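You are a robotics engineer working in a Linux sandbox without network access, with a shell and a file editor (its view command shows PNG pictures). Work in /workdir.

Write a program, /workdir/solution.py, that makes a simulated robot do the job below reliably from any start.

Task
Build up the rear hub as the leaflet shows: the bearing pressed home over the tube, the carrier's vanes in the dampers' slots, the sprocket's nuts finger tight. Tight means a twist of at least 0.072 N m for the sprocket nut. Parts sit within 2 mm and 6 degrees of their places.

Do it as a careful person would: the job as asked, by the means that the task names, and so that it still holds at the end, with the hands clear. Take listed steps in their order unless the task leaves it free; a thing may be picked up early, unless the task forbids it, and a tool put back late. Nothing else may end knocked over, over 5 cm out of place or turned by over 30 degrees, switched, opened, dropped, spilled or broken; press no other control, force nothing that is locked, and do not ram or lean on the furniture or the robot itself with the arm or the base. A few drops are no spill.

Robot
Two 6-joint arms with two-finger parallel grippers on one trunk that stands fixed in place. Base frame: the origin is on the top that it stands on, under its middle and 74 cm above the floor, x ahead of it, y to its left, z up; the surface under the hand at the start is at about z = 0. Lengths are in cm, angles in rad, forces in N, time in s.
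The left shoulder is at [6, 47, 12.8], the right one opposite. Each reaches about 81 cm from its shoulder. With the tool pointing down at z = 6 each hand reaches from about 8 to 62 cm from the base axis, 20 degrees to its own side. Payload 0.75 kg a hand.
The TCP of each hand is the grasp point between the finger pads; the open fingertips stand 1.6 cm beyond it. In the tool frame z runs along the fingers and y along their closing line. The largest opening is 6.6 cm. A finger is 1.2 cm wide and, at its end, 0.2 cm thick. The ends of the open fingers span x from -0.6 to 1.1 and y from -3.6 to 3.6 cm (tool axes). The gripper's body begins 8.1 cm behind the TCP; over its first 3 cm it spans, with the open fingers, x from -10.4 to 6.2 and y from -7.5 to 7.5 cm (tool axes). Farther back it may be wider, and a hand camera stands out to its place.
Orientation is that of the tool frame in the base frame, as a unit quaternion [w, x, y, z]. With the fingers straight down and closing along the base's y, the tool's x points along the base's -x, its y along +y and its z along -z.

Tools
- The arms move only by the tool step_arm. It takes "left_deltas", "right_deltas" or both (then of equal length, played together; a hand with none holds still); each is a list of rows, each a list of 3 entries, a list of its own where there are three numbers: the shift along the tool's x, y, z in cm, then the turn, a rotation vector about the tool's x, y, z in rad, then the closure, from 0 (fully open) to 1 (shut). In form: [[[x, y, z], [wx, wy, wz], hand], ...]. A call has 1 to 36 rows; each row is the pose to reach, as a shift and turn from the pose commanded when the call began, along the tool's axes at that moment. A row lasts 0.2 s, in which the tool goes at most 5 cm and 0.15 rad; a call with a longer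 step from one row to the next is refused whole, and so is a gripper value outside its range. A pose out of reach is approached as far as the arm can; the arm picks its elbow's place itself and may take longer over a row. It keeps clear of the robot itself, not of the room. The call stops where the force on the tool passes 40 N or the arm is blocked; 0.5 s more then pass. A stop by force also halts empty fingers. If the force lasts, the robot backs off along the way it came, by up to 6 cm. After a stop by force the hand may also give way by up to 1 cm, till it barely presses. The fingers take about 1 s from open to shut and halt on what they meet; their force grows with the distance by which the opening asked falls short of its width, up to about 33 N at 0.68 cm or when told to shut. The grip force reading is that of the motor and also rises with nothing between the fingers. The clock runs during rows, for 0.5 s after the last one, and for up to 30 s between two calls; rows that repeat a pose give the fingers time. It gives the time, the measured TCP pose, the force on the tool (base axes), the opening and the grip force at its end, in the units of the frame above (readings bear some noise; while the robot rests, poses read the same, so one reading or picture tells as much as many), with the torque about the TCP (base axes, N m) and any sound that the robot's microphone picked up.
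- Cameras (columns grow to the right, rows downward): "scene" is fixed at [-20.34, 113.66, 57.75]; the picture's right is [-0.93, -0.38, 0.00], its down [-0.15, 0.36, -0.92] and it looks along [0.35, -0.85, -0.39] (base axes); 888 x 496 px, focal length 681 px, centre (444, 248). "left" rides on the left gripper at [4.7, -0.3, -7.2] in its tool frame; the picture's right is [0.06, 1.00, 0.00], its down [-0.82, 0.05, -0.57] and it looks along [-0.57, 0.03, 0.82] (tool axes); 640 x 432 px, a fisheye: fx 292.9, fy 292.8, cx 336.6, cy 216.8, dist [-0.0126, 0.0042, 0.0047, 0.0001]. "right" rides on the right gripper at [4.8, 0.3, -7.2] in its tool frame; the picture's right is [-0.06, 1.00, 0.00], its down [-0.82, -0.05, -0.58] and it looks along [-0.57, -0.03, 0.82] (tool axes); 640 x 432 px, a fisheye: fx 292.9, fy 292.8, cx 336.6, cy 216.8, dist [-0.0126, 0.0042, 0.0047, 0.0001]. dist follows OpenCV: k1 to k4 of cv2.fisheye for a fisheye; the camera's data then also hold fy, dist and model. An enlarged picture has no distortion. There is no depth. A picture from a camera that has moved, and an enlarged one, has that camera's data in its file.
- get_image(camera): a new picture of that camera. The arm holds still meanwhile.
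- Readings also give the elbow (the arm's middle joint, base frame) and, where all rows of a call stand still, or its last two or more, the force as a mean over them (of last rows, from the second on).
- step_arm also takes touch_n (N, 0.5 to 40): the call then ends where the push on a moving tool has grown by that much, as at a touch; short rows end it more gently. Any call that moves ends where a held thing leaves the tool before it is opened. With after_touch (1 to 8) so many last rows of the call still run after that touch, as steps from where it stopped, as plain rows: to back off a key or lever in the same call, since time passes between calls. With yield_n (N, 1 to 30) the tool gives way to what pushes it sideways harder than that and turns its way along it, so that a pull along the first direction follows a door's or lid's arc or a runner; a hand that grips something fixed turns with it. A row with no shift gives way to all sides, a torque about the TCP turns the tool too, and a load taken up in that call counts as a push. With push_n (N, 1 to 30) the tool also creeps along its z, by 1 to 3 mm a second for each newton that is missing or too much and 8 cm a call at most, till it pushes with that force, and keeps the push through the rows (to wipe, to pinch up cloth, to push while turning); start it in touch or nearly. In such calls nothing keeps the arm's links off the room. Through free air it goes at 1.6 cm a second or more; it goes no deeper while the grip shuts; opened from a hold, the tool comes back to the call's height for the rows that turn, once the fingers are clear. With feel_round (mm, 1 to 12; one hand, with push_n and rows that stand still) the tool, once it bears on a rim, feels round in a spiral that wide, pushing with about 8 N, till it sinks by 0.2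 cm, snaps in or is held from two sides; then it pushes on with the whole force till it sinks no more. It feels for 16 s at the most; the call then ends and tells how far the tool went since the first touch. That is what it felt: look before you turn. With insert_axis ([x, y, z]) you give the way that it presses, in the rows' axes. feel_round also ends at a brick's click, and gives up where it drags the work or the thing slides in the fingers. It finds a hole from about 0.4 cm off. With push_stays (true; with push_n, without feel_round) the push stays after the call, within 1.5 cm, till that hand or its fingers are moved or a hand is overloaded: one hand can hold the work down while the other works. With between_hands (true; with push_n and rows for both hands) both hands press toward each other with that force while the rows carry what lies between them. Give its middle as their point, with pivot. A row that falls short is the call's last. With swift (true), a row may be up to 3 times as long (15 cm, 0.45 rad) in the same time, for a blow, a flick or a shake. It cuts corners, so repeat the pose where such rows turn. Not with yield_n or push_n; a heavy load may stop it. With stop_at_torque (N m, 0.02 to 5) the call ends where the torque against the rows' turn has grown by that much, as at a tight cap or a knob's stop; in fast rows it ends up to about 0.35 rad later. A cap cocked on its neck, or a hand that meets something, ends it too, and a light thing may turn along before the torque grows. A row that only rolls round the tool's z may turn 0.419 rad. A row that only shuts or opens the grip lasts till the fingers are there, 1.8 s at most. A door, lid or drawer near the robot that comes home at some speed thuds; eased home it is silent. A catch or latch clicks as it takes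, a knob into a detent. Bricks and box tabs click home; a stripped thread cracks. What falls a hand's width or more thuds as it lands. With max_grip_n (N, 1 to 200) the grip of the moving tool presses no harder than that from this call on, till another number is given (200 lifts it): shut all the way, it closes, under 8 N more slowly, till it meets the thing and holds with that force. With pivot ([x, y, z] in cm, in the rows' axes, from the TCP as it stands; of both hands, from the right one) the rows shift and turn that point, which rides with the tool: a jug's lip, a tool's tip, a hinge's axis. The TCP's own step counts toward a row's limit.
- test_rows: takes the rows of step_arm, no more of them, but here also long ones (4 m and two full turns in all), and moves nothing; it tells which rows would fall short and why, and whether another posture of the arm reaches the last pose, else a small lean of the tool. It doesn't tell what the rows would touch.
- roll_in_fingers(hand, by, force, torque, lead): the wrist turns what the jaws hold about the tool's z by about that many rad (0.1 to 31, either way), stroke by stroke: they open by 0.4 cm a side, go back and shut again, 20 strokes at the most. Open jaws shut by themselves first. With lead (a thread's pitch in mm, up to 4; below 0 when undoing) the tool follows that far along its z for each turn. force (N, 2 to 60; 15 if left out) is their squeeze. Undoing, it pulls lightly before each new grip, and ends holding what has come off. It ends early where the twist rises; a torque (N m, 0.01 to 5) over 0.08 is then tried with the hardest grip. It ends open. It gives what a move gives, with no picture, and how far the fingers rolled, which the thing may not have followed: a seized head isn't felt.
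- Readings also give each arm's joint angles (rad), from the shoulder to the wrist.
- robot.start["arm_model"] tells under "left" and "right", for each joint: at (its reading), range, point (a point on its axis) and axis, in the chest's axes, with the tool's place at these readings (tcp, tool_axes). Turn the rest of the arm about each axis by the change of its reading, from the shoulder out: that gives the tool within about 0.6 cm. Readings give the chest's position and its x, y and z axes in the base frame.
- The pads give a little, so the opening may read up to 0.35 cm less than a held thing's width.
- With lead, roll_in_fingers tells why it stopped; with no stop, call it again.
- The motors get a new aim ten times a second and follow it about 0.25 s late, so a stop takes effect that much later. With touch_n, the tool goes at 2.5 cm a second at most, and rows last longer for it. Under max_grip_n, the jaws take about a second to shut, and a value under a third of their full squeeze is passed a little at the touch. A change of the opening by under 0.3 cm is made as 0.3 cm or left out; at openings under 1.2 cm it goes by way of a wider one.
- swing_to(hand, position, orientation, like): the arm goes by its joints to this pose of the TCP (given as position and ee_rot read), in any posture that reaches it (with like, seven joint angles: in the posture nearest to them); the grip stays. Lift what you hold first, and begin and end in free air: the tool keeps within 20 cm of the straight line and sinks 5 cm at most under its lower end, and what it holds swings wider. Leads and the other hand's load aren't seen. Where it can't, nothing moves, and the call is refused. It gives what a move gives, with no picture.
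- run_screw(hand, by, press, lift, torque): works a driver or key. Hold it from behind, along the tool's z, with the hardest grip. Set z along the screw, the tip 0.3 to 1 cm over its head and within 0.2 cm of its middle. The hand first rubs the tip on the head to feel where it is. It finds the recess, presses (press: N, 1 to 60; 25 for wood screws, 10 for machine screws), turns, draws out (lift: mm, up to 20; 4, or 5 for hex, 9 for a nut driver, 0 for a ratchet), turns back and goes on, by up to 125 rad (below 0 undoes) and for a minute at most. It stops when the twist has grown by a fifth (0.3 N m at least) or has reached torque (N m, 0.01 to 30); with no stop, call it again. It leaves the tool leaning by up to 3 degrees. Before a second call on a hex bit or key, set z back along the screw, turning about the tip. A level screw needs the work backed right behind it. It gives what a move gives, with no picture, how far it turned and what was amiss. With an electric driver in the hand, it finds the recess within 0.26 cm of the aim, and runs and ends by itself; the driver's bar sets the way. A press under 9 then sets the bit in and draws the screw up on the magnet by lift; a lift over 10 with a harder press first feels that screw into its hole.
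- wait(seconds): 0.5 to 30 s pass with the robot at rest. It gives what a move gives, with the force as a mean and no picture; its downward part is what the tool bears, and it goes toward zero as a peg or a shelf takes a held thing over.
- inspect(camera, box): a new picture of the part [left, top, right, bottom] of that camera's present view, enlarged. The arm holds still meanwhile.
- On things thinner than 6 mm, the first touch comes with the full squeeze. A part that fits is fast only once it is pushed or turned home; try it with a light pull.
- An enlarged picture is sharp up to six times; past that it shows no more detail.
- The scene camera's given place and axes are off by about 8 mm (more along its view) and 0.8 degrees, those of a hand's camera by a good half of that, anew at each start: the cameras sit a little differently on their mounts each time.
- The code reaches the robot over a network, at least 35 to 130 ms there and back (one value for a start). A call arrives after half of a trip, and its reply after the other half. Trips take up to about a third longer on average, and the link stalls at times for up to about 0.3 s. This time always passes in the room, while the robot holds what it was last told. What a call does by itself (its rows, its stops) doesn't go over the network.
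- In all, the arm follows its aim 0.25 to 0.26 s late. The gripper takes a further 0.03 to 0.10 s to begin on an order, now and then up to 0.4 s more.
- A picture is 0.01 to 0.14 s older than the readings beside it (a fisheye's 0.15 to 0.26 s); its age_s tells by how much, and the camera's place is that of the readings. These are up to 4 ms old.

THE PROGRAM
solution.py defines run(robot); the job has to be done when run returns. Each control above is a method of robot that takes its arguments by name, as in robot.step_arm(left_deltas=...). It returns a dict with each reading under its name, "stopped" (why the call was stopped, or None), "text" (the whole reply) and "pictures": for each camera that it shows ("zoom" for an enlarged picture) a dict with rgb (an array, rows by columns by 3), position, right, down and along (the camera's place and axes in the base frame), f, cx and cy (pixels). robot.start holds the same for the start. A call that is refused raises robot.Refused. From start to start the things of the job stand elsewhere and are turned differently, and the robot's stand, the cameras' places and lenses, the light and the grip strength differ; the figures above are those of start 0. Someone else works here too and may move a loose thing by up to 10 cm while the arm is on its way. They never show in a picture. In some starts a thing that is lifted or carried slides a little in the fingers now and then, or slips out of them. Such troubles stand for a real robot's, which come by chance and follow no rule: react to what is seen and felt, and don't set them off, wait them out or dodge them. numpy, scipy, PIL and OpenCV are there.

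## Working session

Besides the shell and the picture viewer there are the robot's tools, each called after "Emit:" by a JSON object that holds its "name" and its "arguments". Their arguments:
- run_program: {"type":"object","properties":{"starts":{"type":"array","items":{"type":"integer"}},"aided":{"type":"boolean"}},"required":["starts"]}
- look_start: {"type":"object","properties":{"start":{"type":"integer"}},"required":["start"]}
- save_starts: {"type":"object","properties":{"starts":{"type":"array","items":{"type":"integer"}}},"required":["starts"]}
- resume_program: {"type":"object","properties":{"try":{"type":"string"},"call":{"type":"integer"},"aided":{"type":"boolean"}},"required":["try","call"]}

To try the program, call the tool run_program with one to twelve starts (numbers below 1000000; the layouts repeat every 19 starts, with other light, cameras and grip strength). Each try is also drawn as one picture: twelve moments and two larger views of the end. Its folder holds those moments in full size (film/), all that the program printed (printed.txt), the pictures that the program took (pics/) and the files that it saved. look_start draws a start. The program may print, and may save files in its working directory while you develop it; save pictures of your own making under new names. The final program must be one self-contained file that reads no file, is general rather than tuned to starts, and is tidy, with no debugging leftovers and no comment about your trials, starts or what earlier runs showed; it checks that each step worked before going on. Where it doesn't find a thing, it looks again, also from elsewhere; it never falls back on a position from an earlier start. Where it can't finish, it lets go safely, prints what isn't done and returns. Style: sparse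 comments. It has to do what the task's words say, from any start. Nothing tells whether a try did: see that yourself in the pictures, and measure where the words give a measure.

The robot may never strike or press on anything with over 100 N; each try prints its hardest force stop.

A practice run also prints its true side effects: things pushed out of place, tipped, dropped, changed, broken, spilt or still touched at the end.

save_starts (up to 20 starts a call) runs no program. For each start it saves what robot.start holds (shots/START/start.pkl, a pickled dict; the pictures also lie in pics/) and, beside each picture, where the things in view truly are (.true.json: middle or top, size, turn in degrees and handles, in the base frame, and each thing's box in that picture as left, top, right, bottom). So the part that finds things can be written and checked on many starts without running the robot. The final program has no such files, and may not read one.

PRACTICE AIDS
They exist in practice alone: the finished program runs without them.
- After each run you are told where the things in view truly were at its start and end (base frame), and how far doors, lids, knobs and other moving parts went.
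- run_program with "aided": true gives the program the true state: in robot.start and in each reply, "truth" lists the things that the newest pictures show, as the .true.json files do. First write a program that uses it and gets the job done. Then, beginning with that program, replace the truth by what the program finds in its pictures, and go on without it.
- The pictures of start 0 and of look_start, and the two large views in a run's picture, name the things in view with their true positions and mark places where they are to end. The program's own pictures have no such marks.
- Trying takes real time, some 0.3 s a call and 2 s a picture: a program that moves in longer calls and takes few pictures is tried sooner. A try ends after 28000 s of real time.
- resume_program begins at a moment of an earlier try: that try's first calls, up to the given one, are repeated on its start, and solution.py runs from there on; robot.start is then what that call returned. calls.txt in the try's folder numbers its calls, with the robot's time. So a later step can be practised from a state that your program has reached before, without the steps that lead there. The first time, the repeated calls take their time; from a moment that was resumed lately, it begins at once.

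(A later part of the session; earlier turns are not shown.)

```bash
cd /workdir && cat src/f_table.py
```

```text
# ---------------------------------------------------------------- what stands where

class Fit:
    """Where a part goes, in the frame of the part it goes on. Heights over its seat: where it is lined up, the highest
    at which it may have gone in, the highest at which it surely has, and the lowest to which it is taken."""

    def __init__(self, base, places, *heights):
        self.base, self.places = base, places
        self.entry, self.inside, self.sure, self.lowest = heights


FITS = {
    TUBE: Fit(HUB, turned(upright(z=1.05), 16), 5.1, 3.2, 3.2, 2.3),
    BEARING: Fit(HUB, turned(upright(z=SEAT), 16), 1.4, 1.03, 0.65, 0.45),
    DAMPER: Fit(HUB, [T @ upright(DAMPER_AXIS, 0, POCKET) for T in turned(frame(), 4)], 2.65, 1.25, 1.25, 0.8),
    CARRIER: Fit(HUB, turned(upright(z=CARRIER_SEAT), 4), 1.9, 1.45, 1.45, 0.1),
    SPROCKET: Fit(CARRIER, turned(upright(z=PLATE), 4), 2.4, 1.3, 1.3, 0.8),
    NUT: Fit(CARRIER, [T for xy in STUDS for T in turned(upright(*xy, PLATE + SPROCKET.height + NUT_TRAVEL), 12)],
             0.95, 0.35, 0.35, -0.1),
}


def overturned(shape, pose):
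    return pose @ frame((0, 0, shape.height), rot((PI, 0, 0)))


class Thing:
    """A part. Unless it is `askew` it stands upright at the height `rest`; once `dropped` it may lie any way.
    `room` is how far off the hub the hand needs it."""

    def __init__(self, shape, rest=0.0, pose=None):
        self.shape, self.rest, self.pose = shape, rest, pose
        self.known, self.fitted = pose is not None, shape is HUB
        self.askew = self.dropped = self.tight = False
        self.room = {NUT: 5.2, TUBE: 2.5, BEARING: 2.5, DAMPER: 1.5}.get(shape, 1.0)

    @property
    def middle(self):
        return put(self.pose, self.shape.middle)

    @property
    def xy(self):
        return self.middle[:2]

    @property
    def points(self):
        return put(self.pose, self.shape.edges[:, :3])

    @property
    def top(self):
        return self.points[:, 2].max() if self.askew else self.rest + self.shape.height

    def bounds(self, margin=0.0):
        hull = drum(self.shape.radius + margin, self.shape.height + 2 * margin * self.askew) - UP * margin * self.askew
        hull[:, :2] = hull[:, :2].clip(-self.shape.box - margin, self.shape.box + margin)
        return put(self.pose, hull)

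    def gap(self, points):
        return self.shape.gap(put(inv(self.pose), points))

    def seated(self, pose, seat):
        d, extent = offset(seat, pose), self.shape.extent
        return (norm(d[3:5]) < 0.45 and d[5] < 0.6 and norm(d[:2]) < min(0.15, 0.6 / extent)
                and (abs(d[2]) * extent < 0.6 or not self.shape.fold))

    def seat(self, base, place):
        self.pose, self.rest = base.pose @ place, base.rest + place[2, 3]
        self.known = self.fitted = True
        self.askew = self.dropped = False

    def lose(self, pose):
        self.pose, self.rest, self.dropped = pose, 0.0, True
        self.known = self.fitted = self.askew = False


class Table:
    """The things on the table, and finding them in pictures."""

    def __init__(self, arms):
        self.arms, self.leaflet, self.doubted = arms, None, []
        self.hub, self.carrier, self.sprocket = Thing(HUB), Thing(CARRIER), Thing(SPROCKET, STAND.height)
        self.things = [self.hub, self.carrier, self.sprocket]
        self.things += [Thing(shape) for shape in [TUBE, BEARING] + [DAMPER, NUT] * 4]

    @property
    def crown(self):
        """The uppermost large part of the assembly."""
        return [t for t in (self.hub, self.carrier, self.sprocket) if t.fitted][-1]

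    @property
    def stack(self):
        return [t for t in self.things if t.fitted]

    def loose(self, shape=None):
        return [t for t in self.things if not t.fitted and t.shape is not STAND and shape in (None, t.shape)]

    def standing(self, ignore=()):
        return [t for t in self.things if t.known and t not in ignore and all(t is not arm.load for arm in self.arms)]

    def seats(self, shape):
        """The places that are still free for a part of this shape."""
        base = self.hub if FITS[shape].base is HUB else self.carrier
        taken = [t for t in self.things if t.fitted and t.shape is shape]
        return base, [P for P in FITS[shape].places if all(apart(base.pose @ P, t.pose) > 2 for t in taken)]

    def place(self, thing, pose):
        """Notes where a thing is; what is fitted together moves together."""
        if thing.pose is not None and thing.fitted:
            turn = wrap(heading(pose) - heading(thing.pose), 2 * PI / thing.shape.fold)
            change = upright(*pose[:3, 3], heading(thing.pose) + turn) @ inv(thing.pose)
            for part in self.stack:
                part.pose, part.known = change @ part.pose, True
        else:
            thing.pose, thing.known = pose, True

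    def miss(self, thing):
        self.doubted.append((thing.shape, thing.pose))
        if thing.askew:
            thing.lose(thing.pose)
        for part in self.things:
            if part is thing or part.fitted and thing.fitted:
                part.known = False

    def off_fixtures(self, P, margin=1.5):
        """Whether these points keep off the leaflet, the robot's post and the arms' feet."""
        if self.leaflet is not None:
            x, y, z = put(inv(self.leaflet), P).T
            if ((x > 0.56 * z - 9.9 - margin) & (x < 10 + margin) & (abs(y) < 21 + margin) & (z < 26.5 + margin)).any():
                return False
        if (norm(P[:, :2], axis=1) < np.where(P[:, 2] < 8, 5.5, 3.5)).any():
            return False
        low = P[P[:, 2] < 18, :2]
        return not any((norm(low - arm.links.shoulder[:2], axis=1) < 8).any() for arm in self.arms)

    def near(self, points, within, ignore=()):
        return [t for t in self.standing(ignore) if norm(points - t.middle, axis=-1).min() < t.shape.extent + within]

    def gap(self, points, ignore=(), most=1.2):
        """How far each of these points lies from the nearest thing."""
        return np.min([np.full(len(points), most)] + [t.gap(points) for t in self.near(points, most, ignore)], 0)

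    def candidates(self, shape, rest, view, rough=False):
        """Matches of a shape wherever the picture shows something, best first."""
        step = 12 if shape.radius > 5 else 8 if shape.radius > 1 else 6
        sigma = (0.05, 0.05, 0.3, 2, 2, 1.5) if rough else (0.008, 0.008, 0.3 if shape.fold else 0.01, 1, 1, 0.2)
        reaches = (10, 7, 5, 3, 2, 1.5) if shape.radius > 5 else (4, 3, 2, 1.5)
        matches = []
        for x, y in view.clues(rest + shape.level, step, 300 if shape.radius > 5 else 25):
            if -8 < x < 72:
                C = inv(view.pose) @ upright(x, y, rest)
                starts = view.seek(shape, C, 0.55 * step, shape.turns, count=1 if shape.radius > 5 else 2)
                matches += [view.fit(shape, D, sigma, reaches=reaches) for D in starts]
        return sorted((m for m in matches if m.score > 0.5 and m.samples > 0.2 * shape.detail), key=lambda m: -m.score)

    def large_sightings(self, views):
        """Finds hub, carrier and sprocket in pictures from cameras that aren't calibrated yet."""
        sightings = []
        for thing in (self.hub, self.carrier, self.sprocket):
            found = [(view, m) for view in views for m in self.candidates(thing.shape, thing.rest, view, rough=True)[:1]]
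            view, best = max(found, key=lambda entry: entry[1].score, default=(None, None))
            if best and best.score > 0.6:
                thing.pose, thing.known = levelled(view.pose @ best.pose, thing.rest), True
                sightings += [(v, thing, m) for v, m in found if apart(v.pose @ m.pose, thing.pose) < 9]
        return sightings

    def find_stand(self, views):
        """Finds which way the stand's rails run, from what shows of it through the sprocket."""
        def shows(pose):
            matches = [view.fit(STAND, C @ pose, (0.005,) * 3 + (0.15,) * 3, [(SPROCKET, C @ self.sprocket.pose)], (4, 3, 2))
                       for view in views for C in [inv(view.arm.camera(view.q))]]
            return sum(m.score * m.samples for m in matches)
        self.things.append(Thing(STAND, 0.0, max(turned(at_height(self.sprocket.pose, 0), 4)[:2], key=shows)))

    def find_leaflet(self, views):
        finds = []
        for view in views:
            view.pose = view.arm.camera(view.q)
            for x in range(44, 81, 6):
                for y in range(-30, 31, 6):
                    C = inv(view.pose) @ upright(x, y)
                    match = view.fit(LEAFLET, C, (0.006, 0.006, 0.1, 5, 5, 0.3), reaches=(30, 20, 14, 9, 6, 4, 2, 1.5))
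                    finds.append((match.score * min(1, match.samples / 120), levelled(view.pose @ match.pose, 0)))
        score, pose = max(finds, key=lambda find: find[0])
        if score > 0.45:
            self.leaflet = pose

    def mask_fixtures(self, view):
        solids = [drum(5.5, 7), drum(3, 20)] + [drum(7.5, 3, arm.links.shoulder[:2]) for arm in self.arms]
        if self.leaflet is not None:
            corners = ((-10.3, 0), (10.3, 0), (-3, 13), (5.2, 26.8))
            solids.append(put(self.leaflet, [(x, y, z) for y in np.linspace(-21.7, 21.7, 9) for x, z in corners]))
        for solid in solids:
            view.block(put(inv(view.pose), solid))

    def mask_known(self, view):
        """Masks all that is accounted for; a thing whose place shows bare table counts as missing."""
        C = inv(view.pose)
        self.mask_fixtures(view)
        if view.load:
            shape, D = view.load
            view.block(put(D, drum(shape.radius + 0.3, shape.height)))
        for thing in self.standing():
            outline = put(C, thing.bounds(0.5))
            if not thing.fitted and view.shows(view.pixels(outline)).all() and view.marks(outline) < 5:
                self.miss(thing)
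        for thing in self.standing():
            view.block(put(C, thing.bounds(0.4)))

    def take_stock(self, views):
        """Looks for every missing thing among what the pictures show and isn't accounted for."""
        for view in views:
            view.pose = view.arm.camera(view.q)
            self.mask_known(view)
        for group in ((HUB, CARRIER, SPROCKET), (DAMPER, BEARING, TUBE, NUT)):
            missing = [t for t in [self.crown] + self.loose() if not (t.known or t.dropped) and t.shape in group]
            wanted = {(t.shape, rest) for t in missing for rest in ([t.rest] if t.fitted else [t.rest, 0.0])}
            finds = [(self.merit(view, shape, match), shape, rest, view, match) for shape, rest in wanted
                     for view in views for match in self.candidates(shape, rest, view)]
            for merit, shape, rest, view, match in sorted(finds, key=lambda find: -find[0]):
                thing = next((t for t in missing if t.shape is shape and not t.known), None)
                if thing and merit > 0.55 and len(view.outline(shape, match.pose)[0]) > 0.7 * match.samples:
                    thing.rest = rest
                    self.place(thing, levelled(view.pose @ match.pose, rest))
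                    for other in views:
                        other.block(put(inv(other.pose), thing.bounds(0.3)))

    def merit(self, view, shape, match):
        """A match counts for less if little of it shows, if it is part of something larger, or if it misled before."""
        C, pose = match.pose, view.pose @ match.pose
        shown = match.samples / len(view.unhidden(shape, C, shape.samples(inv(C)[:3, 3]), ()))
        inner, outer = (view.marks(put(C, drum(shape.radius + r, shape.height))) + 1 for r in (0.5, 1.8))
        alone = min(1, inner / outer + 0.3) if shape.radius < 5 else 1
        doubts = sum(other is shape and apart(pose, T) < 1.5 for other, T in self.doubted)
        return match.score * min(1, shown + 0.15) ** (0.5 if shape.radius > 5 else 1) * alone * 0.88 ** doubts

    def guesses(self, shape, views, centre, spread):
        """Rough poses of a shape that lies any way on the table or on other things, likeliest first."""
        steps = np.arange(-spread, spread, shape.grain)
        heights = steps + centre[2]
        heights = heights[(heights > min(shape.radius, shape.height / 2) - 0.3) & (heights < 11 + shape.extent)]
        spots = np.stack(np.meshgrid(steps + centre[0], steps + centre[1], heights), -1).reshape(-1, 3)
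        spots = spots[sum(view.busy(spots, 0.7 * shape.extent + 0.2) for view in views) >= 2]
        if not len(spots):
            return []
        room = np.minimum(self.gap(spots, most=shape.extent + 0.3), spots[:, 2])
        spots = spots[(room > -0.45) & (room < shape.extent + 0.3)]
        tiles, found = ((spots - centre + spread) // max(4, 1.8 * shape.extent)) @ (1, 100, 10000), []
        depths = (shape.attitudes[:, 2] @ (shape.middle - shape.edges[::4, :3]).T).max(1)
        for some in (spots[tiles == tile] for tile in np.unique(tiles)):
            votes = views[0].votes(shape, some)
            for view in views[1:]:
                votes += view.votes(shape, some)
            votes[depths[:, None] > some[:, 2] + 0.3 + shape.grain] = -1
            for _ in range(10):
                i, j = np.unravel_index(votes.argmax(), votes.shape)
                found.append((votes[i, j], frame(some[j], shape.attitudes[i]) @ frame(-shape.middle)))
                alike = (shape.attitudes * shape.attitudes[i]).sum((1, 2)) > 2.88
                votes[np.ix_(alike, norm(some - some[j], axis=1) < 3 * shape.grain)] = -1
        return [pose for _, pose in sorted(found, key=lambda find: -find[0])[:60]]

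    def judge(self, shape, views, pose):
        """Fits a shape to several pictures at once; returns how well it shows and rests there, and its pose."""
        others = [[(t.shape, inv(view.pose) @ t.pose) for t in self.near(pose[:3, 3], shape.extent + 5)] for view in views]
        grain = shape.grain * views[0].f[0] / norm(views[0].pose[:3, 3] - pose[:3, 3])

        def measure(T, reach):
            return np.vstack([view.measure(shape, inv(view.pose) @ T, own, reach) for view, own in zip(views, others)])
        sigma = (0.15, 0.15, 0.15 if shape.fold else 0.01, 0.5, 0.5, 0.5)
        pose = settle(measure, pose, sigma, np.geomspace(min(max(1.3 * grain, 6), 20), 3, 6)).pose
        matches = [view.fit(shape, inv(view.pose) @ pose, (0.01,) * 3 + (0.08,) * 3, own, (3, 2, 1.5))
                   for view, own in zip(views, others)]
        seen = sum(m.samples for m in matches) + 1
        points = put(pose, shape.edges[:, :3])
        room = np.minimum(self.gap(points), points[:, 2]).min()
        score = sum(m.score * m.samples for m in matches) / seen
        return (score - 0.25) * (seen / len(views) / shape.detail) ** 0.5 - 0.5 * max(abs(room) - 0.3, 0), pose

    def identify(self, shape, views, centre, spread, hints=()):
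        """The best (merit, pose) of a shape near a place, in pictures taken from around it."""
        for view in views:
            self.mask_fixtures(view)
            around = [(t.shape, inv(view.pose) @ t.pose) for t in self.near(centre, spread + shape.extent + 3)]
            for other, C in around:
                covers = [entry for entry in around if entry[1] is not C]
                match = view.fit(other, C, (0.003,) * 3 + (0.15,) * 3, covers)
                view.rule_out(other, match.pose if match.score > 0.3 else C, covers)
        level = [view.pose @ match.pose for view in views[:2] for rest in (0, STAND.height, self.crown.top)
                 for match in self.candidates(shape, rest, view, rough=rest > 5)[:2]]
        poses = [*hints, *(T for T in level if apart(T, frame(centre)) < spread), *self.guesses(shape, views, centre, spread)]
        finds = sorted((self.judge(shape, views, pose) for pose in poses), key=lambda find: -find[0])
        if shape.radius > 5:
            finds += [self.judge(shape, views, pose @ upright(yaw=turn)) for _, pose in finds[:4] for turn in shape.turns]
        return max(finds, key=lambda find: find[0], default=(0, None))

    def note_find(self, thing, pose):
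        """Notes whether a part that has turned up is in a seat, stands on the table, or lies askew."""
        shape, (base, places) = thing.shape, self.seats(thing.shape)
        if shape.reversible and pose[2, 2] < 0:
            pose = overturned(shape, pose)
        thing.pose, thing.rest, thing.askew, thing.known, thing.dropped = pose, 0.0, True, True, False
        seats = [place for place in places if base.fitted and thing.seated(pose, base.pose @ place)]
        if seats:
            thing.seat(base, seats[0])
        elif tilt(pose) * shape.extent < 0.25 and pose[2, 3] < 0.35:
            thing.pose, thing.askew = levelled(pose, 0), False
        else:
            thing.pose = raised(pose, -min(thing.points[:, 2].min(), 0.35) * (thing.points[:, 2].min() < 0.35))
```

```bash
cd /workdir && cat src/h_bench.py
```

```text
class Bench(Table):
    """Moving about over the table, looking closely, picking up and setting down."""
    SWEEPS = ([(1.5, 22, 0), (0.95, 22, 0), (0.4, 22, 0), (-0.15, 22, 0), (-0.15, 39, 0.1), (0.25, 39, 0.1),
               (0.65, 39, 0.1), (1.05, 39, 0.1), (1.45, 39, 0.1)],
              [(-0.3, 31, 0), (0.1, 31, 0), (0.5, 31, 0), (0.9, 31, 0), (1.3, 31, 0), (1.25, 45, 0.1), (0.85, 45, 0.1),
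               (0.45, 46, 0.05), (0.05, 46, 0.05)])

    def __init__(self, robot):
        super().__init__([Arm(robot, side) for side in ('left', 'right')])
        self.failures = 0

    def effort(self, arm, H, opening, ignore=(), rise=3.5):
        """How awkward a pose of the hand is; infinite where it can't be taken."""
        P = put(H, hand_points(opening))
        if (P[:, 2].min() < -0.03 or P[:len(RAIL) + len(HOUSING), 2].min() < 1 or not arm.reaches(H)
                or not arm.reaches(raised(H, rise, slant(H))) or not self.off_fixtures(P)
                or H[2, 3] < 10 and norm(P[:len(RAIL), :2] - arm.links.shoulder[:2], axis=1).min() < 10.8):
            return np.inf
        P = np.vstack([P, P + slant(H), P + 2 * slant(H)])
        gaps = np.array([1.2] + [min(t.gap(P).min(), 1.2) for t in self.near(P, 1.2, ignore)])
        if gaps.min() < 0.12:
            return np.inf
        q = arm.links.joints(H)
        return 3.5 * ((1.2 - gaps) ** 2).sum() + 0.05 * q[5] ** 2 + 4 * max(0.8 - q[2], 0) + 2 * abs(q[3])

    def easiest(self, arm, poses, grip, ignore=(), rise=3.5, lean=1.0):
        """The least effort of holding a part at one of these poses, and that pose."""
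        return min(((self.effort(arm, pose @ grip.pose, grip.opening, ignore, rise), pose) for pose in poses
                    if pose[2, :3] @ grip.pose[:3, 2] > np.cos(lean)), key=lambda entry: entry[0], default=(np.inf, None))

    def plan(self, things, onward=lambda thing, arm, grip: 0, push=0 * UP):
        """The easiest (thing, arm, grip, thing's pose) to pick, given what `onward` says the rest costs.

        For a push, one finger has to be behind the thing."""
        ways = [(thing, arm, grip) for thing in things for arm in self.arms if arm.span(thing.pose) < 80
                for grip in (all_round_grips if thing.askew else upright_grips)(thing.shape)]
        least, best = np.inf, None
        for thing, arm, grip in sorted(ways, key=lambda way: way[2].cost):
            if grip.cost < least:
                poses = [P for P in turned(thing.pose, thing.shape.fold or 16)
                         if abs((P @ grip.pose)[:3, 1] @ push) >= 0.87 * norm(push)
                         and (not thing.askew or self.can_close(P @ grip.pose, grip, thing))]
                cost, pose = self.easiest(arm, poses, grip, self.beneath(thing), self.clearance(thing, thing.pose @ grip.pose))
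                cost += grip.cost + (onward(thing, arm, grip) if cost + grip.cost < least else 0)
                if cost < least:
                    least, best = cost, (thing, arm, grip, pose)
        return best

    def can_close(self, H, grip, thing):
        """Whether the fingers get to the thing without meeting another."""
        return H[2, 2] > 0.5 and self.gap(put(H, hand_points(grip.width + 0.3)), [thing]).min() > 0.08

    def beneath(self, thing):
        """An upright thing itself and what it rests on."""
        return [] if thing.askew else [thing] + [t for t in self.things if t.shape is STAND and thing.rest == STAND.height]

    @staticmethod
    def clearance(thing, H):
        """How far over its grip the hand stops to look."""
        return min(thing.top - H[2, 3], 3.0) + 2.8 + 0.5 * thing.shape.radius

    def headroom(self, arm, H):
        """The height at which hand and load pass safely over this spot; an empty hand allows for a shifted hub."""
        P, margin = put(H, hand_points(arm.width)), 1.7
        if arm.load:
            P = np.vstack([P, put(H @ arm.held, arm.load.shape.edges[::3, :3])])
            margin += 0.15 * arm.load.shape.radius
        lifts = [(self.crown.top if not self.crown.known else 0.6 if arm.load else 5.5) - P[:, 2].min()]
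        for t in self.standing():
            girth = (t.shape.extent if t.askew else t.shape.radius) + (12.5 if t.fitted and not arm.load else 2.5)
            lifts.append((t.top - P[:, 2] - 1.3 * np.maximum(norm(P[:, :2] - t.xy, axis=1) - girth, 0)).max())
        return H[2, 3] + max(lifts) + margin

    def route(self, arm, *stops):
        """Poses along these stops; a load is kept as low as it may be."""
        poses = [stops[0]]
        for stop in stops[1:]:
            poses += arm.path(poses[-1], stop, 3.0 if arm.load else 4.0)
        least = [max(end[2, 3] - 1.3 * apart(H, end) for end in (stops[0], stops[-1])) if arm.load else H[2, 3] for H in poses]
        return [at_height(H, max(z, self.headroom(arm, H))) for H, z in zip(poses, least)]

    def drive(self, arm, goal):
        start, P = arm.hand, hand_points(arm.width)
        poses = self.route(arm, start, goal)
        for reach in (46, 38, 30):
            if all(self.off_fixtures(put(H, P), 1.0) and arm.reaches(H) for H in poses[2:-2]):
                break
            a, b = arm.links.course(start), arm.links.course(goal)
            a[1], b[1] = np.clip([a[1], b[1]], 22, reach)
            poses = self.route(arm, start, arm.links.on_course(a), arm.links.on_course(b), goal)
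        rise = arm.path(start, poses[0], 2.0) if poses[0][2, 3] > start[2, 3] + 0.2 else []
        fall = arm.path(poses[-1], goal, 2.0) if poses[-1][2, 3] > goal[2, 3] + 0.2 else []
        arm.parked = False
        arm.follow(rise + poses[1:] + fall)

    def park(self, arm):
        if not arm.parked:
            self.drive(arm, arm.aloft(0, 22))
            arm.parked = True

    def travel(self, arm, goal):
        self.park(next(other for other in self.arms if other is not arm))
        self.drive(arm, goal)

    def sweep(self, arm, stations):
        views = []
        for H in (arm.aloft(*station) for station in stations):
            if self.off_fixtures(put(H, hand_points(arm.OPEN)), 3):
                self.travel(arm, H)
                views.append(arm.look())
        return views

    def vantage(self, arm, point, distance, twist=0.0, leans=(0, 0.15, 0.3, 0.45, 0.6)):
        """A pose from which the camera has a point in clear view over the fingertips, or None."""
        bearing = arm.bearing(frame(point))
        for lean, away in ((lean, distance + more) for lean in leans for more in (0, 2, 4)):
            H = leaning(lean, bearing) @ upright(yaw=bearing + twist)
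            camera = H @ arm.mount
            H = frame(point - away * put(camera, (0, -0.3, 0.954)) + (away - 1) * camera[:3, 3]) @ H
            H = frame((*polar(max(21 - arm.span(H), 0), arm.bearing(H)), 0)) @ H
            if self.effort(arm, H, arm.OPEN, rise=0) < np.inf and H[2, 3] > self.headroom(arm, H):
                return H
        return None

    def watcher(self, point):
        arm = min(self.arms, key=lambda a: abs(a.span(frame(point)) - 34) + 15 * bool(a.load) + 6 * a.parked)
        if not arm.load:
            arm.set_opening(arm.OPEN)
        return arm

    def circle(self, point, distance, points=None):
        """Pictures of a place from three sides."""
        arm, views = self.watcher(point), []
        poses = [H for H in (self.vantage(arm, point, distance, twist) for twist in (0, 2.1, -2.1, 1, -1)) if H is not None]
        for H in sorted(poses[:3], key=lambda H: arm.links.joints(H)[5] * np.copysign(1, -arm.q[5])):
            self.travel(arm, H)
            views.append(arm.look(points, box=(166, 0, 506, 340)))
        return views

    def locate(self, thing, centre):
        """Looks for a part that may lie any way near a place: broadly first, then closely."""
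        shape, (base, places) = thing.shape, self.seats(thing.shape)
        views = self.circle(centre, 27)
        if views and self.crown.known and norm(self.crown.xy - centre[:2]) < 14:
            match = self.match(views[0], self.crown, 3)
            if match.score > 0.5:
                self.place(self.crown, levelled(views[0].pose @ match.pose))
        seats = [base.pose @ P for P in places[::4 if len(places) > 4 else 1] if base.fitted]
        broad, pose = self.identify(shape, views, centre, 12, seats)
        if broad > 0.12:
            centre, spread = put(pose, shape.middle), 0.4 + 0.2 * shape.extent
            views = self.circle(centre, 18 + shape.extent, centre + max(shape.extent + 1, 3.5) * DIRECTIONS[::8])
            close, pose = self.identify(shape, views, centre, spread, [pose, overturned(shape, pose)])
            if close > max(0.1, min(0.2, 0.34 - broad)):
                self.note_find(thing, pose)
        return thing.known

    def glance_round(self, things, last):
        """Looks for things that stand upright round the place of one that has been moved."""
        for shift in ((0, 0, 0), (0, 9, 0), (0, -9, 0), (9, 0, 0), (-9, 0, 0)):
            arm = self.watcher(last.middle)
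            H = self.vantage(arm, put(upright(*last.xy, last.rest, arm.bearing(last.pose)), shift), 31)
            if H is not None:
                self.travel(arm, H)
                self.take_stock([arm.look(box=(156, 0, 516, 360))])
                if any(t.known for t in things):
                    return True
        return False

    def suspects(self, views, near):
        """Places within reach where the pictures show something that isn't accounted for."""
        clues = Counter(clue for view in views for clue in view.clues(1.0, 5, 15))
        places = []
        for xy in sorted(clues, key=lambda xy: norm(near - xy) / clues[xy]):
            T = upright(*xy)
            if (xy[0] > -3 and abs(xy[1]) < 58 and norm(xy) > 6 and min(arm.span(T) for arm in self.arms) < 66
                    and all(apart(T, other) > 9 for other in places)):
                places.append(T)
        return [T[:3, 3] + 2 * UP for T in places[:6]]

    def look_for(self, things):
        """Looks round their last places, and then all over the table, till one of these things is found."""
        thing = max(things, key=lambda t: t.pose is not None)
        near = self.hub.xy if thing.pose is None else thing.xy
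        if thing.pose is not None and not thing.dropped and self.glance_round(things, thing):
            return
        if thing.pose is not None and not thing.fitted and self.locate(thing, np.r_[near, 4]):
            return
        for stations in self.SWEEPS:
            views = [view for arm in self.arms for view in self.sweep(arm, stations)]
            self.take_stock(views)
            if any(t.known for t in things) or not thing.fitted and any(
                    self.locate(thing, place) for place in self.suspects(views, near) + [np.r_[self.hub.xy, 6]]):
                return
        raise Missing(f'no {thing.shape.name} is to be seen')

    def covers(self, view, thing):
        """The shapes that may hide a part of this thing, as the camera has them."""
        near = [t for t in self.standing([thing]) if apart(t.pose, thing.pose) < 16 and t.top > thing.rest]
        return [(t.shape, inv(view.pose) @ t.pose) for t in near] + ([view.load] if view.load else [])

    def match(self, view, thing, spread, sigma=None):
        shape, others = thing.shape, self.covers(view, thing)
        if thing.askew:
            sigma = motions(frame(shape.middle, thing.pose[:3, :3].T)) @ np.diag([0.03] * 3 + [0.4, 0.4, 0.1])
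            return view.fit(shape, inv(view.pose) @ thing.pose, sigma, others, (14, 10, 7, 5, 3, 2, 1.5))
        C = inv(view.pose) @ at_height(thing.pose, thing.rest)
        turns = np.arange(-2, 3) * 0.3 / shape.radius if shape.fold else (0.0,)
        sigma = sigma or (0.006, 0.006, 0.2 if shape.fold else 0.01, 1, 1, 0.08)
        starts = [C] + (view.seek(shape, C, spread, turns, others) if spread else [])
        return max((view.fit(shape, D, sigma, others) for D in starts), key=lambda m: m.score)

    def sight(self, arm, thing, spread=1.5, sigma=None):
        """Looks where exactly a resting thing is; returns the picture, placed by that thing."""
        view = arm.look(thing.bounds(spread + 0.3))
        match = self.match(view, thing, spread, sigma)
        if match.score < (0.35 if thing.askew else 0.5):
            self.miss(thing)
            raise Hitch(f'the {thing.shape.name} is not where it was')
        self.place(thing, view.pose @ match.pose if thing.askew else levelled(view.pose @ match.pose))
        view.pose = thing.pose @ inv(match.pose)
        return view

    def sight_load(self, arm):
        """Looks how the part sits in the fingers; returns how far it has slid."""
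        shape, C = arm.load.shape, inv(arm.mount) @ arm.held
        if shape is DAMPER:
            shape = shape.squeezed(arm.held[1, :3], 0.04)
        view = arm.look(put(arm.hand @ arm.held, drum(shape.radius + 0.8, shape.height)))
        to_part = motions(inv(arm.held))
        firm, slid = (to_part @ np.diag(sigma) for sigma in ((0.006, 0.01, 0.008, 0.06, 0.03, 0.06),
                                                             (0.01, 0.12, 0.012, 0.4, 0.04, 0.4)))
        match = view.fit(shape, C, firm, reaches=(5, 3, 2, 1.5))
        starts = [inv(arm.mount) @ nudge((0, pitch, 0, x, 0, z)) @ arm.held
                  for pitch in np.arange(-3, 4) * 0.17 for x in (-0.7, -0.3, 0, 0.3, 0.7) for z in (0, -0.4)]
        other = max((view.fit(shape, D, slid, reaches=(12, 8, 5, 3, 2, 1.5)) for D in starts), key=lambda m: m.score)
        if other.score > match.score + 0.07:
            match = other
        if match.score < 0.35:
            raise Unclear(f'the {shape.name} sits badly in the fingers')
        before, arm.held = arm.held, arm.mount @ match.pose
        return norm(put(before, drum(shape.radius, 0)) - put(arm.held, drum(shape.radius, 0)), axis=1).max()

    def grasp(self, thing, arm, grip, pose):
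        """Looks at a thing from just above, and closes the fingers on it; returns where it stood."""
        turn, goal = inv(thing.pose) @ pose, pose @ grip.pose
        arm.set_opening(grip.opening)
        self.travel(arm, raised(goal, self.clearance(thing, goal), slant(goal)))
        self.sight(arm, self.crown if thing.fitted else thing)
        pose = thing.pose @ turn
        goal, along = pose @ grip.pose, slant(goal)
        if not thing.askew and self.effort(arm, raised(goal, 0.15), grip.opening, self.beneath(thing), 0) == np.inf:
            raise Hitch(f'the {thing.shape.name} needs another grip')
        over = min(thing.top - goal[2, 3], 2.0)
        arm.line_up(raised(goal, min(over, 0.4) if grip.opening - grip.width > 1.45 else over + 0.2, along), along=along)
        arm.lower(goal[2, 3], 0.6, along)
        if arm.height < goal[2, 3] - 0.18:
            arm.rise(goal[2, 3] - arm.height, along=along)
        if arm.height > goal[2, 3] + 0.35 or not arm.pinch(grip, sure=not thing.askew):
            grip.cost += 0.7
            if thing.askew:
                thing.lose(thing.pose)
            raise Hitch(f'the fingers have not got the {thing.shape.name}')
        arm.grip, arm.held = Grip(grip.pose, arm.width, grip.opening), inv(grip.pose)
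        arm.held[[0, 2], 3] = (inv(arm.hand) @ pose)[[0, 2], 3]
        return thing.pose

    def pick(self, thing, arm, grip, pose):
        self.grasp(thing, arm, grip, pose)
        arm.load = thing
        arm.rise(2.5, pace=1)

    def let_go(self, arm, rest):
        thing, arm.load = arm.load, None
        pose = arm.hand @ arm.held
        thing.pose, thing.askew = overturned(thing.shape, pose) if thing.shape.reversible and pose[2, 2] < 0 else pose, True
        top = thing.top
        if tilt(thing.pose) < 0.2:
            thing.pose, thing.rest, thing.askew = levelled(thing.pose, rest), rest, False
        else:
            thing.lose(thing.pose)
        arm.jaws(arm.width + np.clip(arm.grip.opening - arm.grip.width, 0.8, 1.6) / 2)
        arm.rise(max(top - arm.height, 0) + 3.5, along=slant(arm.hand))

    def free_spots(self, arm, thing, lane):
        """Bare places in easy reach, away from the hub's lane, nearest first."""
        grid = np.array([(x, y) for x in range(12, 50, 2) for y in range(-42, 43, 2)], float)
        r, spans = thing.shape.radius, norm(grid - arm.links.shoulder[:2], axis=1)
        room = off_segment(grid, *(lane or [self.hub.xy] * 2)) - HUB.radius - r - 4
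        for other in self.standing([thing]):
            room = np.minimum(room, norm(grid - other.xy, axis=1) - r - other.shape.radius)
        cost = norm(grid - thing.xy, axis=1) + 10 * np.maximum(4.5 - room, 0) + 6 * np.maximum(abs(spans - 35) - 11, 0)
        return [upright(*grid[i]) for i in np.argsort(cost) if room[i] > 1 and self.off_fixtures(drum(r + 4, 1, grid[i]))]

    def best_rest(self, arm, shape, grip, spots):
        """The cost and the hand's pose for putting a held part on one of the spots, as nearly upright as can be."""
        up = grip.pose[2, :3] * (np.copysign(1, grip.pose[2, 2]) if shape.reversible else 1)
        angle = np.arccos(np.clip(up[2], -1, 1))
        for lean in [a for a in (angle, 1.3, 1.1, 0.95, 0.85, 0.75, 0.65, 0.5, 0.3, 0) if a <= min(angle, 1.3)]:
            pose = frame(R=tipping(up, lean).T) @ inv(grip.pose)
            foot, tips = put(pose, shape.edges[:, :3])[:, 2].min(), put(pose @ grip.pose, hand_points(grip.opening))[:, 2].min()
            drop = np.clip(foot - tips, 0, 0.35 * (1 + self.failures // 3))
            pose = frame((*-put(pose, shape.middle)[:2], drop - foot)) @ pose
            for spot in spots:
                cost, best = self.easiest(arm, [T @ pose for T in turned(spot, 16)], grip, lean=1.4)
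                if cost < 2 + self.failures // 3:
                    return cost + 8 * max(angle - lean - 0.15, 0) + 8 * drop, best @ grip.pose
        return np.inf, None

    def set_down(self, arm, lane=None):
        """Puts what the hand holds on a bare place of the table."""
        thing = arm.load
        thing.pose = arm.hand @ arm.held
        spots = self.free_spots(arm, thing, lane)[::4][:10 + 10 * self.failures]
        for close in (False, True):
            goal = self.best_rest(arm, thing.shape, arm.hold, spots)[1]
            if goal is None:
                raise Hitch(f'there is no room for the {thing.shape.name}')
            self.travel(arm, raised(goal, 2.5))
            if not close:
                with suppress(Unclear):
                    self.sight_load(arm)
        arm.move(raised(goal, 1.0), pace=0.7)
        arm.lower(goal[2, 3] - 0.3, 0.3)
        self.let_go(arm, 0.0)

    def shift(self, things, lane=None):
        """Stands one of these things on a free place, or else a neighbour that keeps the fingers off it."""
        spots = cache(lambda thing, arm: self.free_spots(arm, thing, lane)[:40:12])
        neighbours = [t for t in self.near(things[0].points, 4, things) if t in self.loose() and t.shape is not SPROCKET]
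        for group in (things, neighbours):
            way = self.plan(group, lambda thing, arm, grip: self.best_rest(arm, thing.shape, grip, spots(thing, arm))[0])
            if way:
                self.pick(*way)
                self.set_down(way[1], lane)
                return
        raise Hitch(f'the {things[0].shape.name} is out of reach')
```

```bash
cd /workdir && cat src/i_job.py
```

```text
# ---------------------------------------------------------------- the job

TIGHT = 0.15  # N m: the 0.072 asked for, and a margin for the wrist's friction


class Job(Bench):
    def __init__(self, robot):
        super().__init__(robot)
        self.views, self.leaflet_views, self.refused = [], [], robot.Refused

    def survey(self):
        """Finds the large parts, calibrates the arms on them, and then finds the rest."""
        for arm in self.arms:
            self.park(arm)
        for arm in self.arms:
            if not arm.finger_matches:
                arm.find_mount()
        for arm in self.arms:
            self.travel(arm, arm.aloft(0.72, 30, 0.9))
            self.leaflet_views.append(arm.look(box=(122, 0, 550, 428)))
            self.views += self.sweep(arm, self.SWEEPS[self.failures % 2])
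        sightings = self.large_sightings(self.views)
        if not all(t.known for t in (self.hub, self.carrier, self.sprocket)):
            raise Hitch('hub, carrier and sprocket are not all to be seen')
        sightings = calibrate(self.arms, sightings)
        self.find_leaflet(self.leaflet_views)
        for arm in self.arms[::-1]:
            sightings += self.close_sightings(arm)
        calibrate(self.arms, sightings)
        self.find_stand(self.views)
        self.take_stock(self.views)
        self.views, self.leaflet_views = [], []
        for arm in self.arms:
            if not all(t.known for t in self.things):
                self.take_stock(self.sweep(arm, self.SWEEPS[1]))

    def close_sightings(self, arm):
        nearest = min((self.hub, self.carrier, self.sprocket), key=lambda t: abs(arm.span(t.pose) - 36))
        sightings = []
        for thing, twist in ((self.hub, 0), (nearest, 1.4), (nearest, 0), (nearest, -1.4)):
            H = self.vantage(arm, np.r_[thing.xy, thing.top], 21, twist)
            if H is not None:
                self.travel(arm, H)
                view = arm.look(thing.bounds(1.5))
                match = self.match(view, thing, 1.5, (0.05, 0.05, 0.1, 1, 1, 1))
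                if match.score > 0.55:
                    sightings.append((view, thing, match))
        return sightings

    def hub_lane(self):
        """Where the hub is best worked on, and which things are in the way there."""
        here = self.hub.xy
        grid = np.array([here] + [(x, y) for x in range(21, 46) for y in range(-20, 21)])
        cost = 0.05 * norm(grid - here, axis=1) + 1.5 * np.maximum(21 - grid[:, 0], 0)
        cost[1:] += 1
        loose = [t for t in self.loose() if t.known]
        for arm, other in (self.arms, self.arms[::-1]):
            own = [t.shape for t in loose if other.span(t.pose) > max(arm.span(t.pose), 52)]
            if own or arm.span(self.hub.pose) < other.span(self.hub.pose) and all(other.span(t.pose) > 52 for t in loose):
                limit = 49.5 if DAMPER in own else 52
                cost += 1.5 * np.maximum(norm(grid - arm.links.shoulder[:2], axis=1) - limit, 0) ** 1.5
        for nut in self.loose(NUT):
            if nut.dropped:
                cost += 3 * np.maximum(12 - norm(grid - nut.xy, axis=1), 0)
        movable = {}
        for thing in (t for t in self.standing() if not t.fitted):
            touching, distance = HUB.radius + thing.shape.radius, norm(thing.xy - here)
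            fixed = thing.shape in (STAND, SPROCKET)
            stuck = not fixed and distance < touching + 8 and not self.plan([thing])
            if stuck:
                thing.room = max(thing.room, distance - touching + 2.5)
            blocks = ((off_segment(thing.xy, here, grid) < min(touching + 1.2, distance - 0.1))
                      | (norm(grid - thing.xy, axis=1) < touching + max(thing.room, 6 * thing.askew)))
            if fixed or stuck or thing.askew:
                cost += 100 * blocks
            else:
                cost += (6 if thing.shape is CARRIER else 2.5) * blocks
                movable[thing] = blocks
        best = cost.argmin()
        return (here, grid[best]), [t for t, blocks in movable.items() if blocks[best]]

    def settle_hub(self):
        """Slides the hub, which is too heavy to lift, to where the arms that have parts for it reach it well."""
        thing = self.carrier if self.carrier.fitted else self.hub
        for _ in range(8):
            if not self.crown.known:
                self.look_for([self.crown])
            lane, blockers = self.hub_lane()
            move = frame((*lane[1] - lane[0], 0))
            way = norm(move[:3, 3]) > 1.5 and self.plan(
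                [thing], lambda _, arm, grip: 0.1 * max(arm.span(move @ thing.pose), arm.span(thing.pose)), move[:3, 3])
            if not (way or blockers):
                return
            self.empty_hands(lane)
            if blockers:
                self.shift(blockers, lane)
            else:
                self.slide(move, *way)

    def empty_hands(self, lane=None):
        for arm in self.arms:
            if arm.load:
                self.set_down(arm, lane)

    def slide(self, move, thing, arm, grip, pose):
        self.grasp(thing, arm, grip, pose)
        held = inv(arm.hand) @ thing.pose
        try:
            arm.drag(move @ arm.hand)
        finally:
            self.place(thing, levelled(arm.hand @ held, thing.rest))
        arm.rise(self.clearance(thing, arm.hand))
        self.sight(arm, self.crown, 2.5)

    def recover(self):
        """Stands what has been dropped upright on the table again, unless it fell into its place."""
        for _ in range(16):
            strays = [t for t in self.loose() if t.dropped or t.askew]
            if not strays:
                return
            self.empty_hands()
            stray = min(strays, key=lambda t: t.known)
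            if not self.crown.known:
                self.look_for([self.crown])
            if stray.shape is NUT and not stray.known:
                if not self.locate(stray, np.r_[stray.xy, 4]):
                    self.settle_hub()
                    self.look_for([stray])
            elif not stray.known:
                self.look_for([stray])
            elif self.plan([stray]):
                self.shift([stray])
            elif stray.points[:, 2].min() > 1:
                self.press_peak(stray)
            else:
                self.settle_hub()
                self.shift([stray])
        raise Hitch('a dropped part cannot be stood upright')

    def press_peak(self, thing):
        """Presses a fingertip on the highest point of a part that lies cocked."""
        def over(arm, dz):
            peak = thing.points[thing.points[:, 2].argmax()]
            peak[:2] += 0.2 * unit(thing.xy - peak[:2])
            return upright(*peak + dz * UP, arm.bearing(thing.pose)) @ frame((0.32, 0, 0))
        arm = self.upright_arm(lambda arm: [over(arm, 2)], 0.1)
        arm.set_opening(0.1)
        self.travel(arm, over(arm, 5.5))
        self.sight(arm, thing)
        goal = over(arm, 0.6)
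        thing.lose(thing.pose)
        arm.line_up(goal)
        arm.lower(goal[2, 3] - 1.6)
        arm.bear(16, 3)
        arm.bear(0, 2)
        arm.rise(5)

    def best_seat(self, arm, grip, shape):
        base, places = self.seats(shape)
        cost, pose = self.easiest(arm, [base.pose @ P for P in places], grip, self.stack, FITS[shape].entry + 3)
        return cost, base, places[0] if pose is None else inv(base.pose) @ pose

    def fetch(self, shape):
        """Returns the arm that holds a part of this shape, picking one up if need be."""
        for _ in range(4):
            for arm in self.arms:
                if (arm.load and arm.load.shape is shape and self.failures % 3 < 2
                        and self.best_seat(arm, arm.hold, shape)[0] < np.inf):
                    return arm
            self.empty_hands()
            self.recover()
            if not any(t.known for t in self.loose(shape)):
                self.look_for(self.loose(shape))
            things = [t for t in self.loose(shape) if t.known]
            way = self.plan(things, lambda _, arm, grip: self.best_seat(arm, grip, shape)[0])
            if way:
                self.pick(*way)
                return way[1]
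            self.shift(things)
        raise Hitch(f'the {shape.name} cannot be brought to the hub')

    def glance_past(self, arm, hover):
        """Checks the hub from beside it, as a wide load hides it from above."""
        asides = [hover @ frame((-2, side * 13.5, 2)) for side in (-1, 1)]
        asides = [H for H in asides if self.effort(arm, H, arm.width, rise=0) < np.inf]
        if asides:
            self.travel(arm, min(asides, key=lambda H: apart(H, arm.hand)))
            self.sight(arm, self.hub)

    def insert(self, shape, count=1):
        """Puts a part of this shape in its place, unless that many are in already."""
        self.recover()
        if sum(t.fitted for t in self.things if t.shape is shape) >= count:
            return
        if not self.crown.known or shape is TUBE or self.failures:
            self.settle_hub()
        fit, arm = FITS[shape], self.fetch(shape)
        thing = arm.load
        _, base, place = self.best_seat(arm, arm.hold, shape)

        def goal(dz):
            return raised(base.pose @ place @ inv(arm.held), dz)
        if shape is CARRIER:
            self.glance_past(arm, goal(fit.entry + 3))
        self.travel(arm, goal(fit.entry + 3))
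        self.sight_load(arm)
        if shape is not CARRIER:
            self.sight(arm, self.crown)
        for _ in range(3):
            if self.effort(arm, goal(fit.entry), arm.width, self.stack) == np.inf:
                raise Hitch(f'the {shape.name} cannot be put in from this grip')
            arm.line_up(goal(fit.entry), arm.held[:3, 3])
            if self.sight_load(arm) < 0.08:
                break
        arm.lower(goal(fit.lowest)[2, 3], 0.35 if shape in (NUT, BEARING) else 0.5)
        if arm.height > goal(fit.sure)[2, 3]:
            arm.feel_round()
        if arm.height > goal(fit.inside)[2, 3]:
            arm.rise(fit.entry + 1)
            raise Hitch(f'the {shape.name} does not go in')
        self.let_go(arm, 0.0)
        thing.seat(base, place)
        if shape is not NUT:
            self.check_seat(arm, thing)

    def check_seat(self, arm, thing):
        """Looks whether a part that has been let go lies down in its seat, and not cocked on its edge."""
        shape, view = thing.shape, arm.look(thing.bounds(1.0))
        C, covers = inv(view.pose) @ thing.pose, self.covers(view, thing)
        matches = [self.match(view, thing, 0.4, (0.005, 0.005, 0.04, 0.2, 0.2, 0.12))]
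        matches += [view.fit(shape, C @ nudge((*polar(lean, k * PI / 4), 0, 0, 0, 0.6 * lean * shape.radius)),
                             (0.05, 0.05, 0.04, 0.25, 0.25, 0.25), covers, (12, 8, 5, 3, 2, 1.5))
                    for lean, ways in ((0, 1), (0.1, 8), (0.2, 8), (0.3, 8)) for k in range(ways)]
        best = max(matches, key=lambda m: m.score + 0.06 * thing.seated(m.pose, C))
        if best.score < 0.45 or not thing.seated(best.pose, C):
            thing.lose(thing.pose)
            raise Hitch(f'the {shape.name} is not in its seat')

    def upright_arm(self, poses, opening):
        """The arm that most easily takes all these poses over the assembly."""
        costs = [max(self.effort(arm, H, opening, self.stack) for H in poses(arm)) + 0.5 * arm.parked for arm in self.arms]
        if min(costs) == np.inf:
            raise Hitch('no arm gets straight over the hub')
        return self.arms[int(np.argmin(costs))]

    def heard(self, sound):
        return any(sound in arm.sounds for arm in self.arms)

    def press_bearing(self):
        """Presses on the outer ring with both fingertips, harder and harder, till it snaps home."""
        def over(arm):
            return upright(*self.hub.xy, self.hub.top, arm.bearing(self.hub.pose) + 0.5 * self.failures) @ frame((0.32, 0, 0))
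        if not self.hub.known or self.failures:
            self.settle_hub()
        arm = self.upright_arm(lambda arm: [over(arm)], 3.0)
        arm.set_opening(3.0)
        self.travel(arm, raised(over(arm), 5))
        self.sight(arm, self.hub)
        arm.line_up(raised(over(arm), 0.7))
        arm.lower(self.hub.top - 0.3)
        for force in (12, 22, 30, 36, 47, 57)[:4 + self.failures // 2]:
            if not self.heard('snap'):
                arm.bear(force, 2)
        arm.bear(0, 2)
        arm.rise(5)
        if not self.heard('snap'):
            raise Hitch('the bearing has not snapped home')

    def sight_nut(self, arm, nut):
        """Looks how a nut's flats are turned; returns how far it stands off the sprocket."""
        view, floor = arm.look(nut.bounds(1.2)), self.sprocket.pose[2, 3] + SPROCKET.height
        matches = []
        for nut.rest in floor + np.linspace(0, NUT_TRAVEL, 4):
            matches.append(self.match(view, nut, 0.15, (0.006, 0.006, 0.4, 0.05, 0.05, 0.15)))
        match = max(matches, key=lambda m: m.score)
        if match.score < 0.45:
            nut.lose(nut.pose)
            raise Hitch('the nut is not on its stud')
        seen = view.pose @ match.pose
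        gap = np.clip(seen[2, 3] - floor, 0, NUT_TRAVEL)
        nut.pose, nut.rest = upright(*nut.xy, floor + gap, heading(seen)), self.sprocket.top + gap
        return gap

    def tighten(self, nut):
        """Runs a nut down its stud in strokes of five flats, till the wrist feels it tight."""
        stroke, grip = 5 * PI / 3, Grip(upright(z=0.4, yaw=PI / 2), NUT_FLATS, 2.6)
        if not self.crown.known or self.failures:
            self.settle_hub()
        arm = self.upright_arm(lambda arm: [H for H in turned(nut.pose @ grip.pose, 12)
                                            if abs(arm.links.joints(H)[5]) < 2.7], grip.opening)

        def start():
            return min((T @ grip.pose for T in turned(nut.pose, 6)),
                       key=lambda H: abs(arm.links.joints(H)[5] - arm.zero[5] + 2.3))
        arm.set_opening(grip.opening)
        self.travel(arm, raised(upright(*nut.xy, nut.rest, heading(start())), 4.2))
        self.sight(arm, self.sprocket)
        gap, goal, total = self.sight_nut(arm, nut), start(), 0.0
        arm.line_up(raised(goal, 0.5))
        arm.lower(goal[2, 3])
        arm.bear(0, 1)
        while total < 55:
            if not arm.pinch(grip):
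                raise Hitch('the fingers have not got the nut')
            before, left = arm.q[5], gap * 2 * PI / THREAD_LEAD - total
            if self.turn_nut(arm, min(stroke, 2.85 - before), 0.24 if left > 11 else 0.16):
                break
            back = PI / 3 * np.floor((arm.q[5] + 2.85) / (PI / 3))
            total += arm.q[5] - before
            arm.jaws(grip.opening)
            height = goal[2, 3] - min(gap, (total + 2) * THREAD_LEAD / (2 * PI))
            arm.roll(-back, 0.4, sink=0.8 * (arm.height - height))
        arm.jaws(grip.opening)
        arm.rise(4)
        if total >= 55:
            raise Hitch('the nut does not get tight')
        nut.pose, nut.rest, nut.tight = raised(nut.pose, -gap), self.sprocket.top, True

    @staticmethod
    def turn_nut(arm, angle, pace):
        """Turns the held nut by this much at most, in short steps once it resists; True if it got tight."""
        end = arm.q[5] + angle
        while arm.q[5] < end - 0.1:
            arm.roll(end - arm.q[5], pace, stop_at_torque=0.1, may_stop=True)
            if not arm.stopped and arm.twist < 0.08:
                break
            for k in range(8):
                arm.roll(0.07, 0.1)
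                if abs(arm.width - NUT_FLATS) > 0.2:
                    raise Hitch('the fingers have slipped off the nut')
                if arm.twist > TIGHT:
                    return True
                if k > 2 and arm.twist < 0.06 or arm.q[5] > 2.95:
                    break
        return False

    def fit_nut(self, count):
        self.insert(NUT, count)
        self.tighten(next(t for t in self.stack if t.shape is NUT and not t.tight))

    def carrier_play(self):
        """Looks from the side which turn and shift, in the hub's frame, would centre carrier and sprocket on it."""
        for arm in sorted(self.arms, key=lambda arm: arm.parked != self.failures % 2):
            H = self.vantage(arm, np.r_[self.hub.xy, 6], 23, leans=(0.5, 0.65, 0.35))
            if H is not None:
                arm.set_opening(arm.OPEN)
                self.travel(arm, H)
                view = self.sight(arm, self.sprocket, 1.2, (0.02, 0.02, 0.1, 1, 1, 0.4))
                carrier, hub = (self.match(view, t, 0.3, (1e-4, 1e-4, 0.03, 0.2, 0.2, 1e-3)) for t in (self.carrier, self.hub))
                if min(carrier.score, hub.score) > 0.4:
                    off = offset(self.hub.pose, view.pose @ carrier.pose @ inv(self.carrier.pose) @ self.hub.pose)
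                    return (offset(self.hub.pose, view.pose @ hub.pose) - off / 2) * (0, 0, 1, 1, 1, 0)
        raise Hitch('it does not show how the carrier sits')

    def centre_carrier(self):
        """Takes up what the carrier has shifted within its play on the dampers."""
        if not self.crown.known or self.failures:
            self.settle_hub()
        for trims in range(6):
            move = self.carrier_play()
            if norm(move[3:]) + BOLT_CIRCLE * abs(move[2]) < 0.135 + 0.008 * trims:
                return
            way = self.plan([self.carrier])
            if not way:
                break
            arm, goal = way[1], self.grasp(*way) @ inv(self.carrier.pose) @ self.hub.pose @ nudge(move)
            self.sight(arm, self.sprocket, 0.4)
            arm.ease(goal @ inv(self.hub.pose) @ arm.hand)
            arm.rise(4)
        raise Hitch('the carrier does not stay centred')

    def regroup(self):
        """Frees a hand that grips something by mistake, and lifts it clear."""
        for arm in self.arms:
            if not arm.parked:
                if not arm.load and arm.closure == 1:
                    arm.jaws(arm.width + 1)
                if arm.height < self.crown.top + 3:
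                    arm.rise(3)

    def attempt(self, step, *arguments):
        """Tries a step till it works; returns what hindered it if it never does."""
        hitches = []
        while len(hitches) < 14 and sum(isinstance(hitch, Missing) for hitch in hitches) < 2:
            self.failures = len(hitches)
            try:
                if hitches:
                    self.regroup()
                step(*arguments)
                return None
            except (Hitch, self.refused) as hitch:
                hitches.append(hitch)
        return hitches[-1]

    def stand_down(self):
        self.regroup()
        self.empty_hands()
        for arm in self.arms:
            self.park(arm)


def run(robot):
    job = Job(robot)
    steps = [('finding the parts', job.survey), ('tube', job.insert, TUBE), ('bearing', job.insert, BEARING),
             ('pressing the bearing', job.press_bearing), *((f'damper {n}', job.insert, DAMPER, n) for n in range(1, 5)),
             ('carrier', job.insert, CARRIER), ('sprocket', job.insert, SPROCKET),
             *((f'nut {n}', job.fit_nut, n) for n in range(1, 5)), ('centring the carrier', job.centre_carrier)]
    for k, (_, *step) in enumerate(steps):
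        reason = job.attempt(*step)
        if reason:
            print(f'Not done: {", ".join(name for name, *_ in steps[k:])} ({reason})')
            break
    job.attempt(job.stand_down)
```

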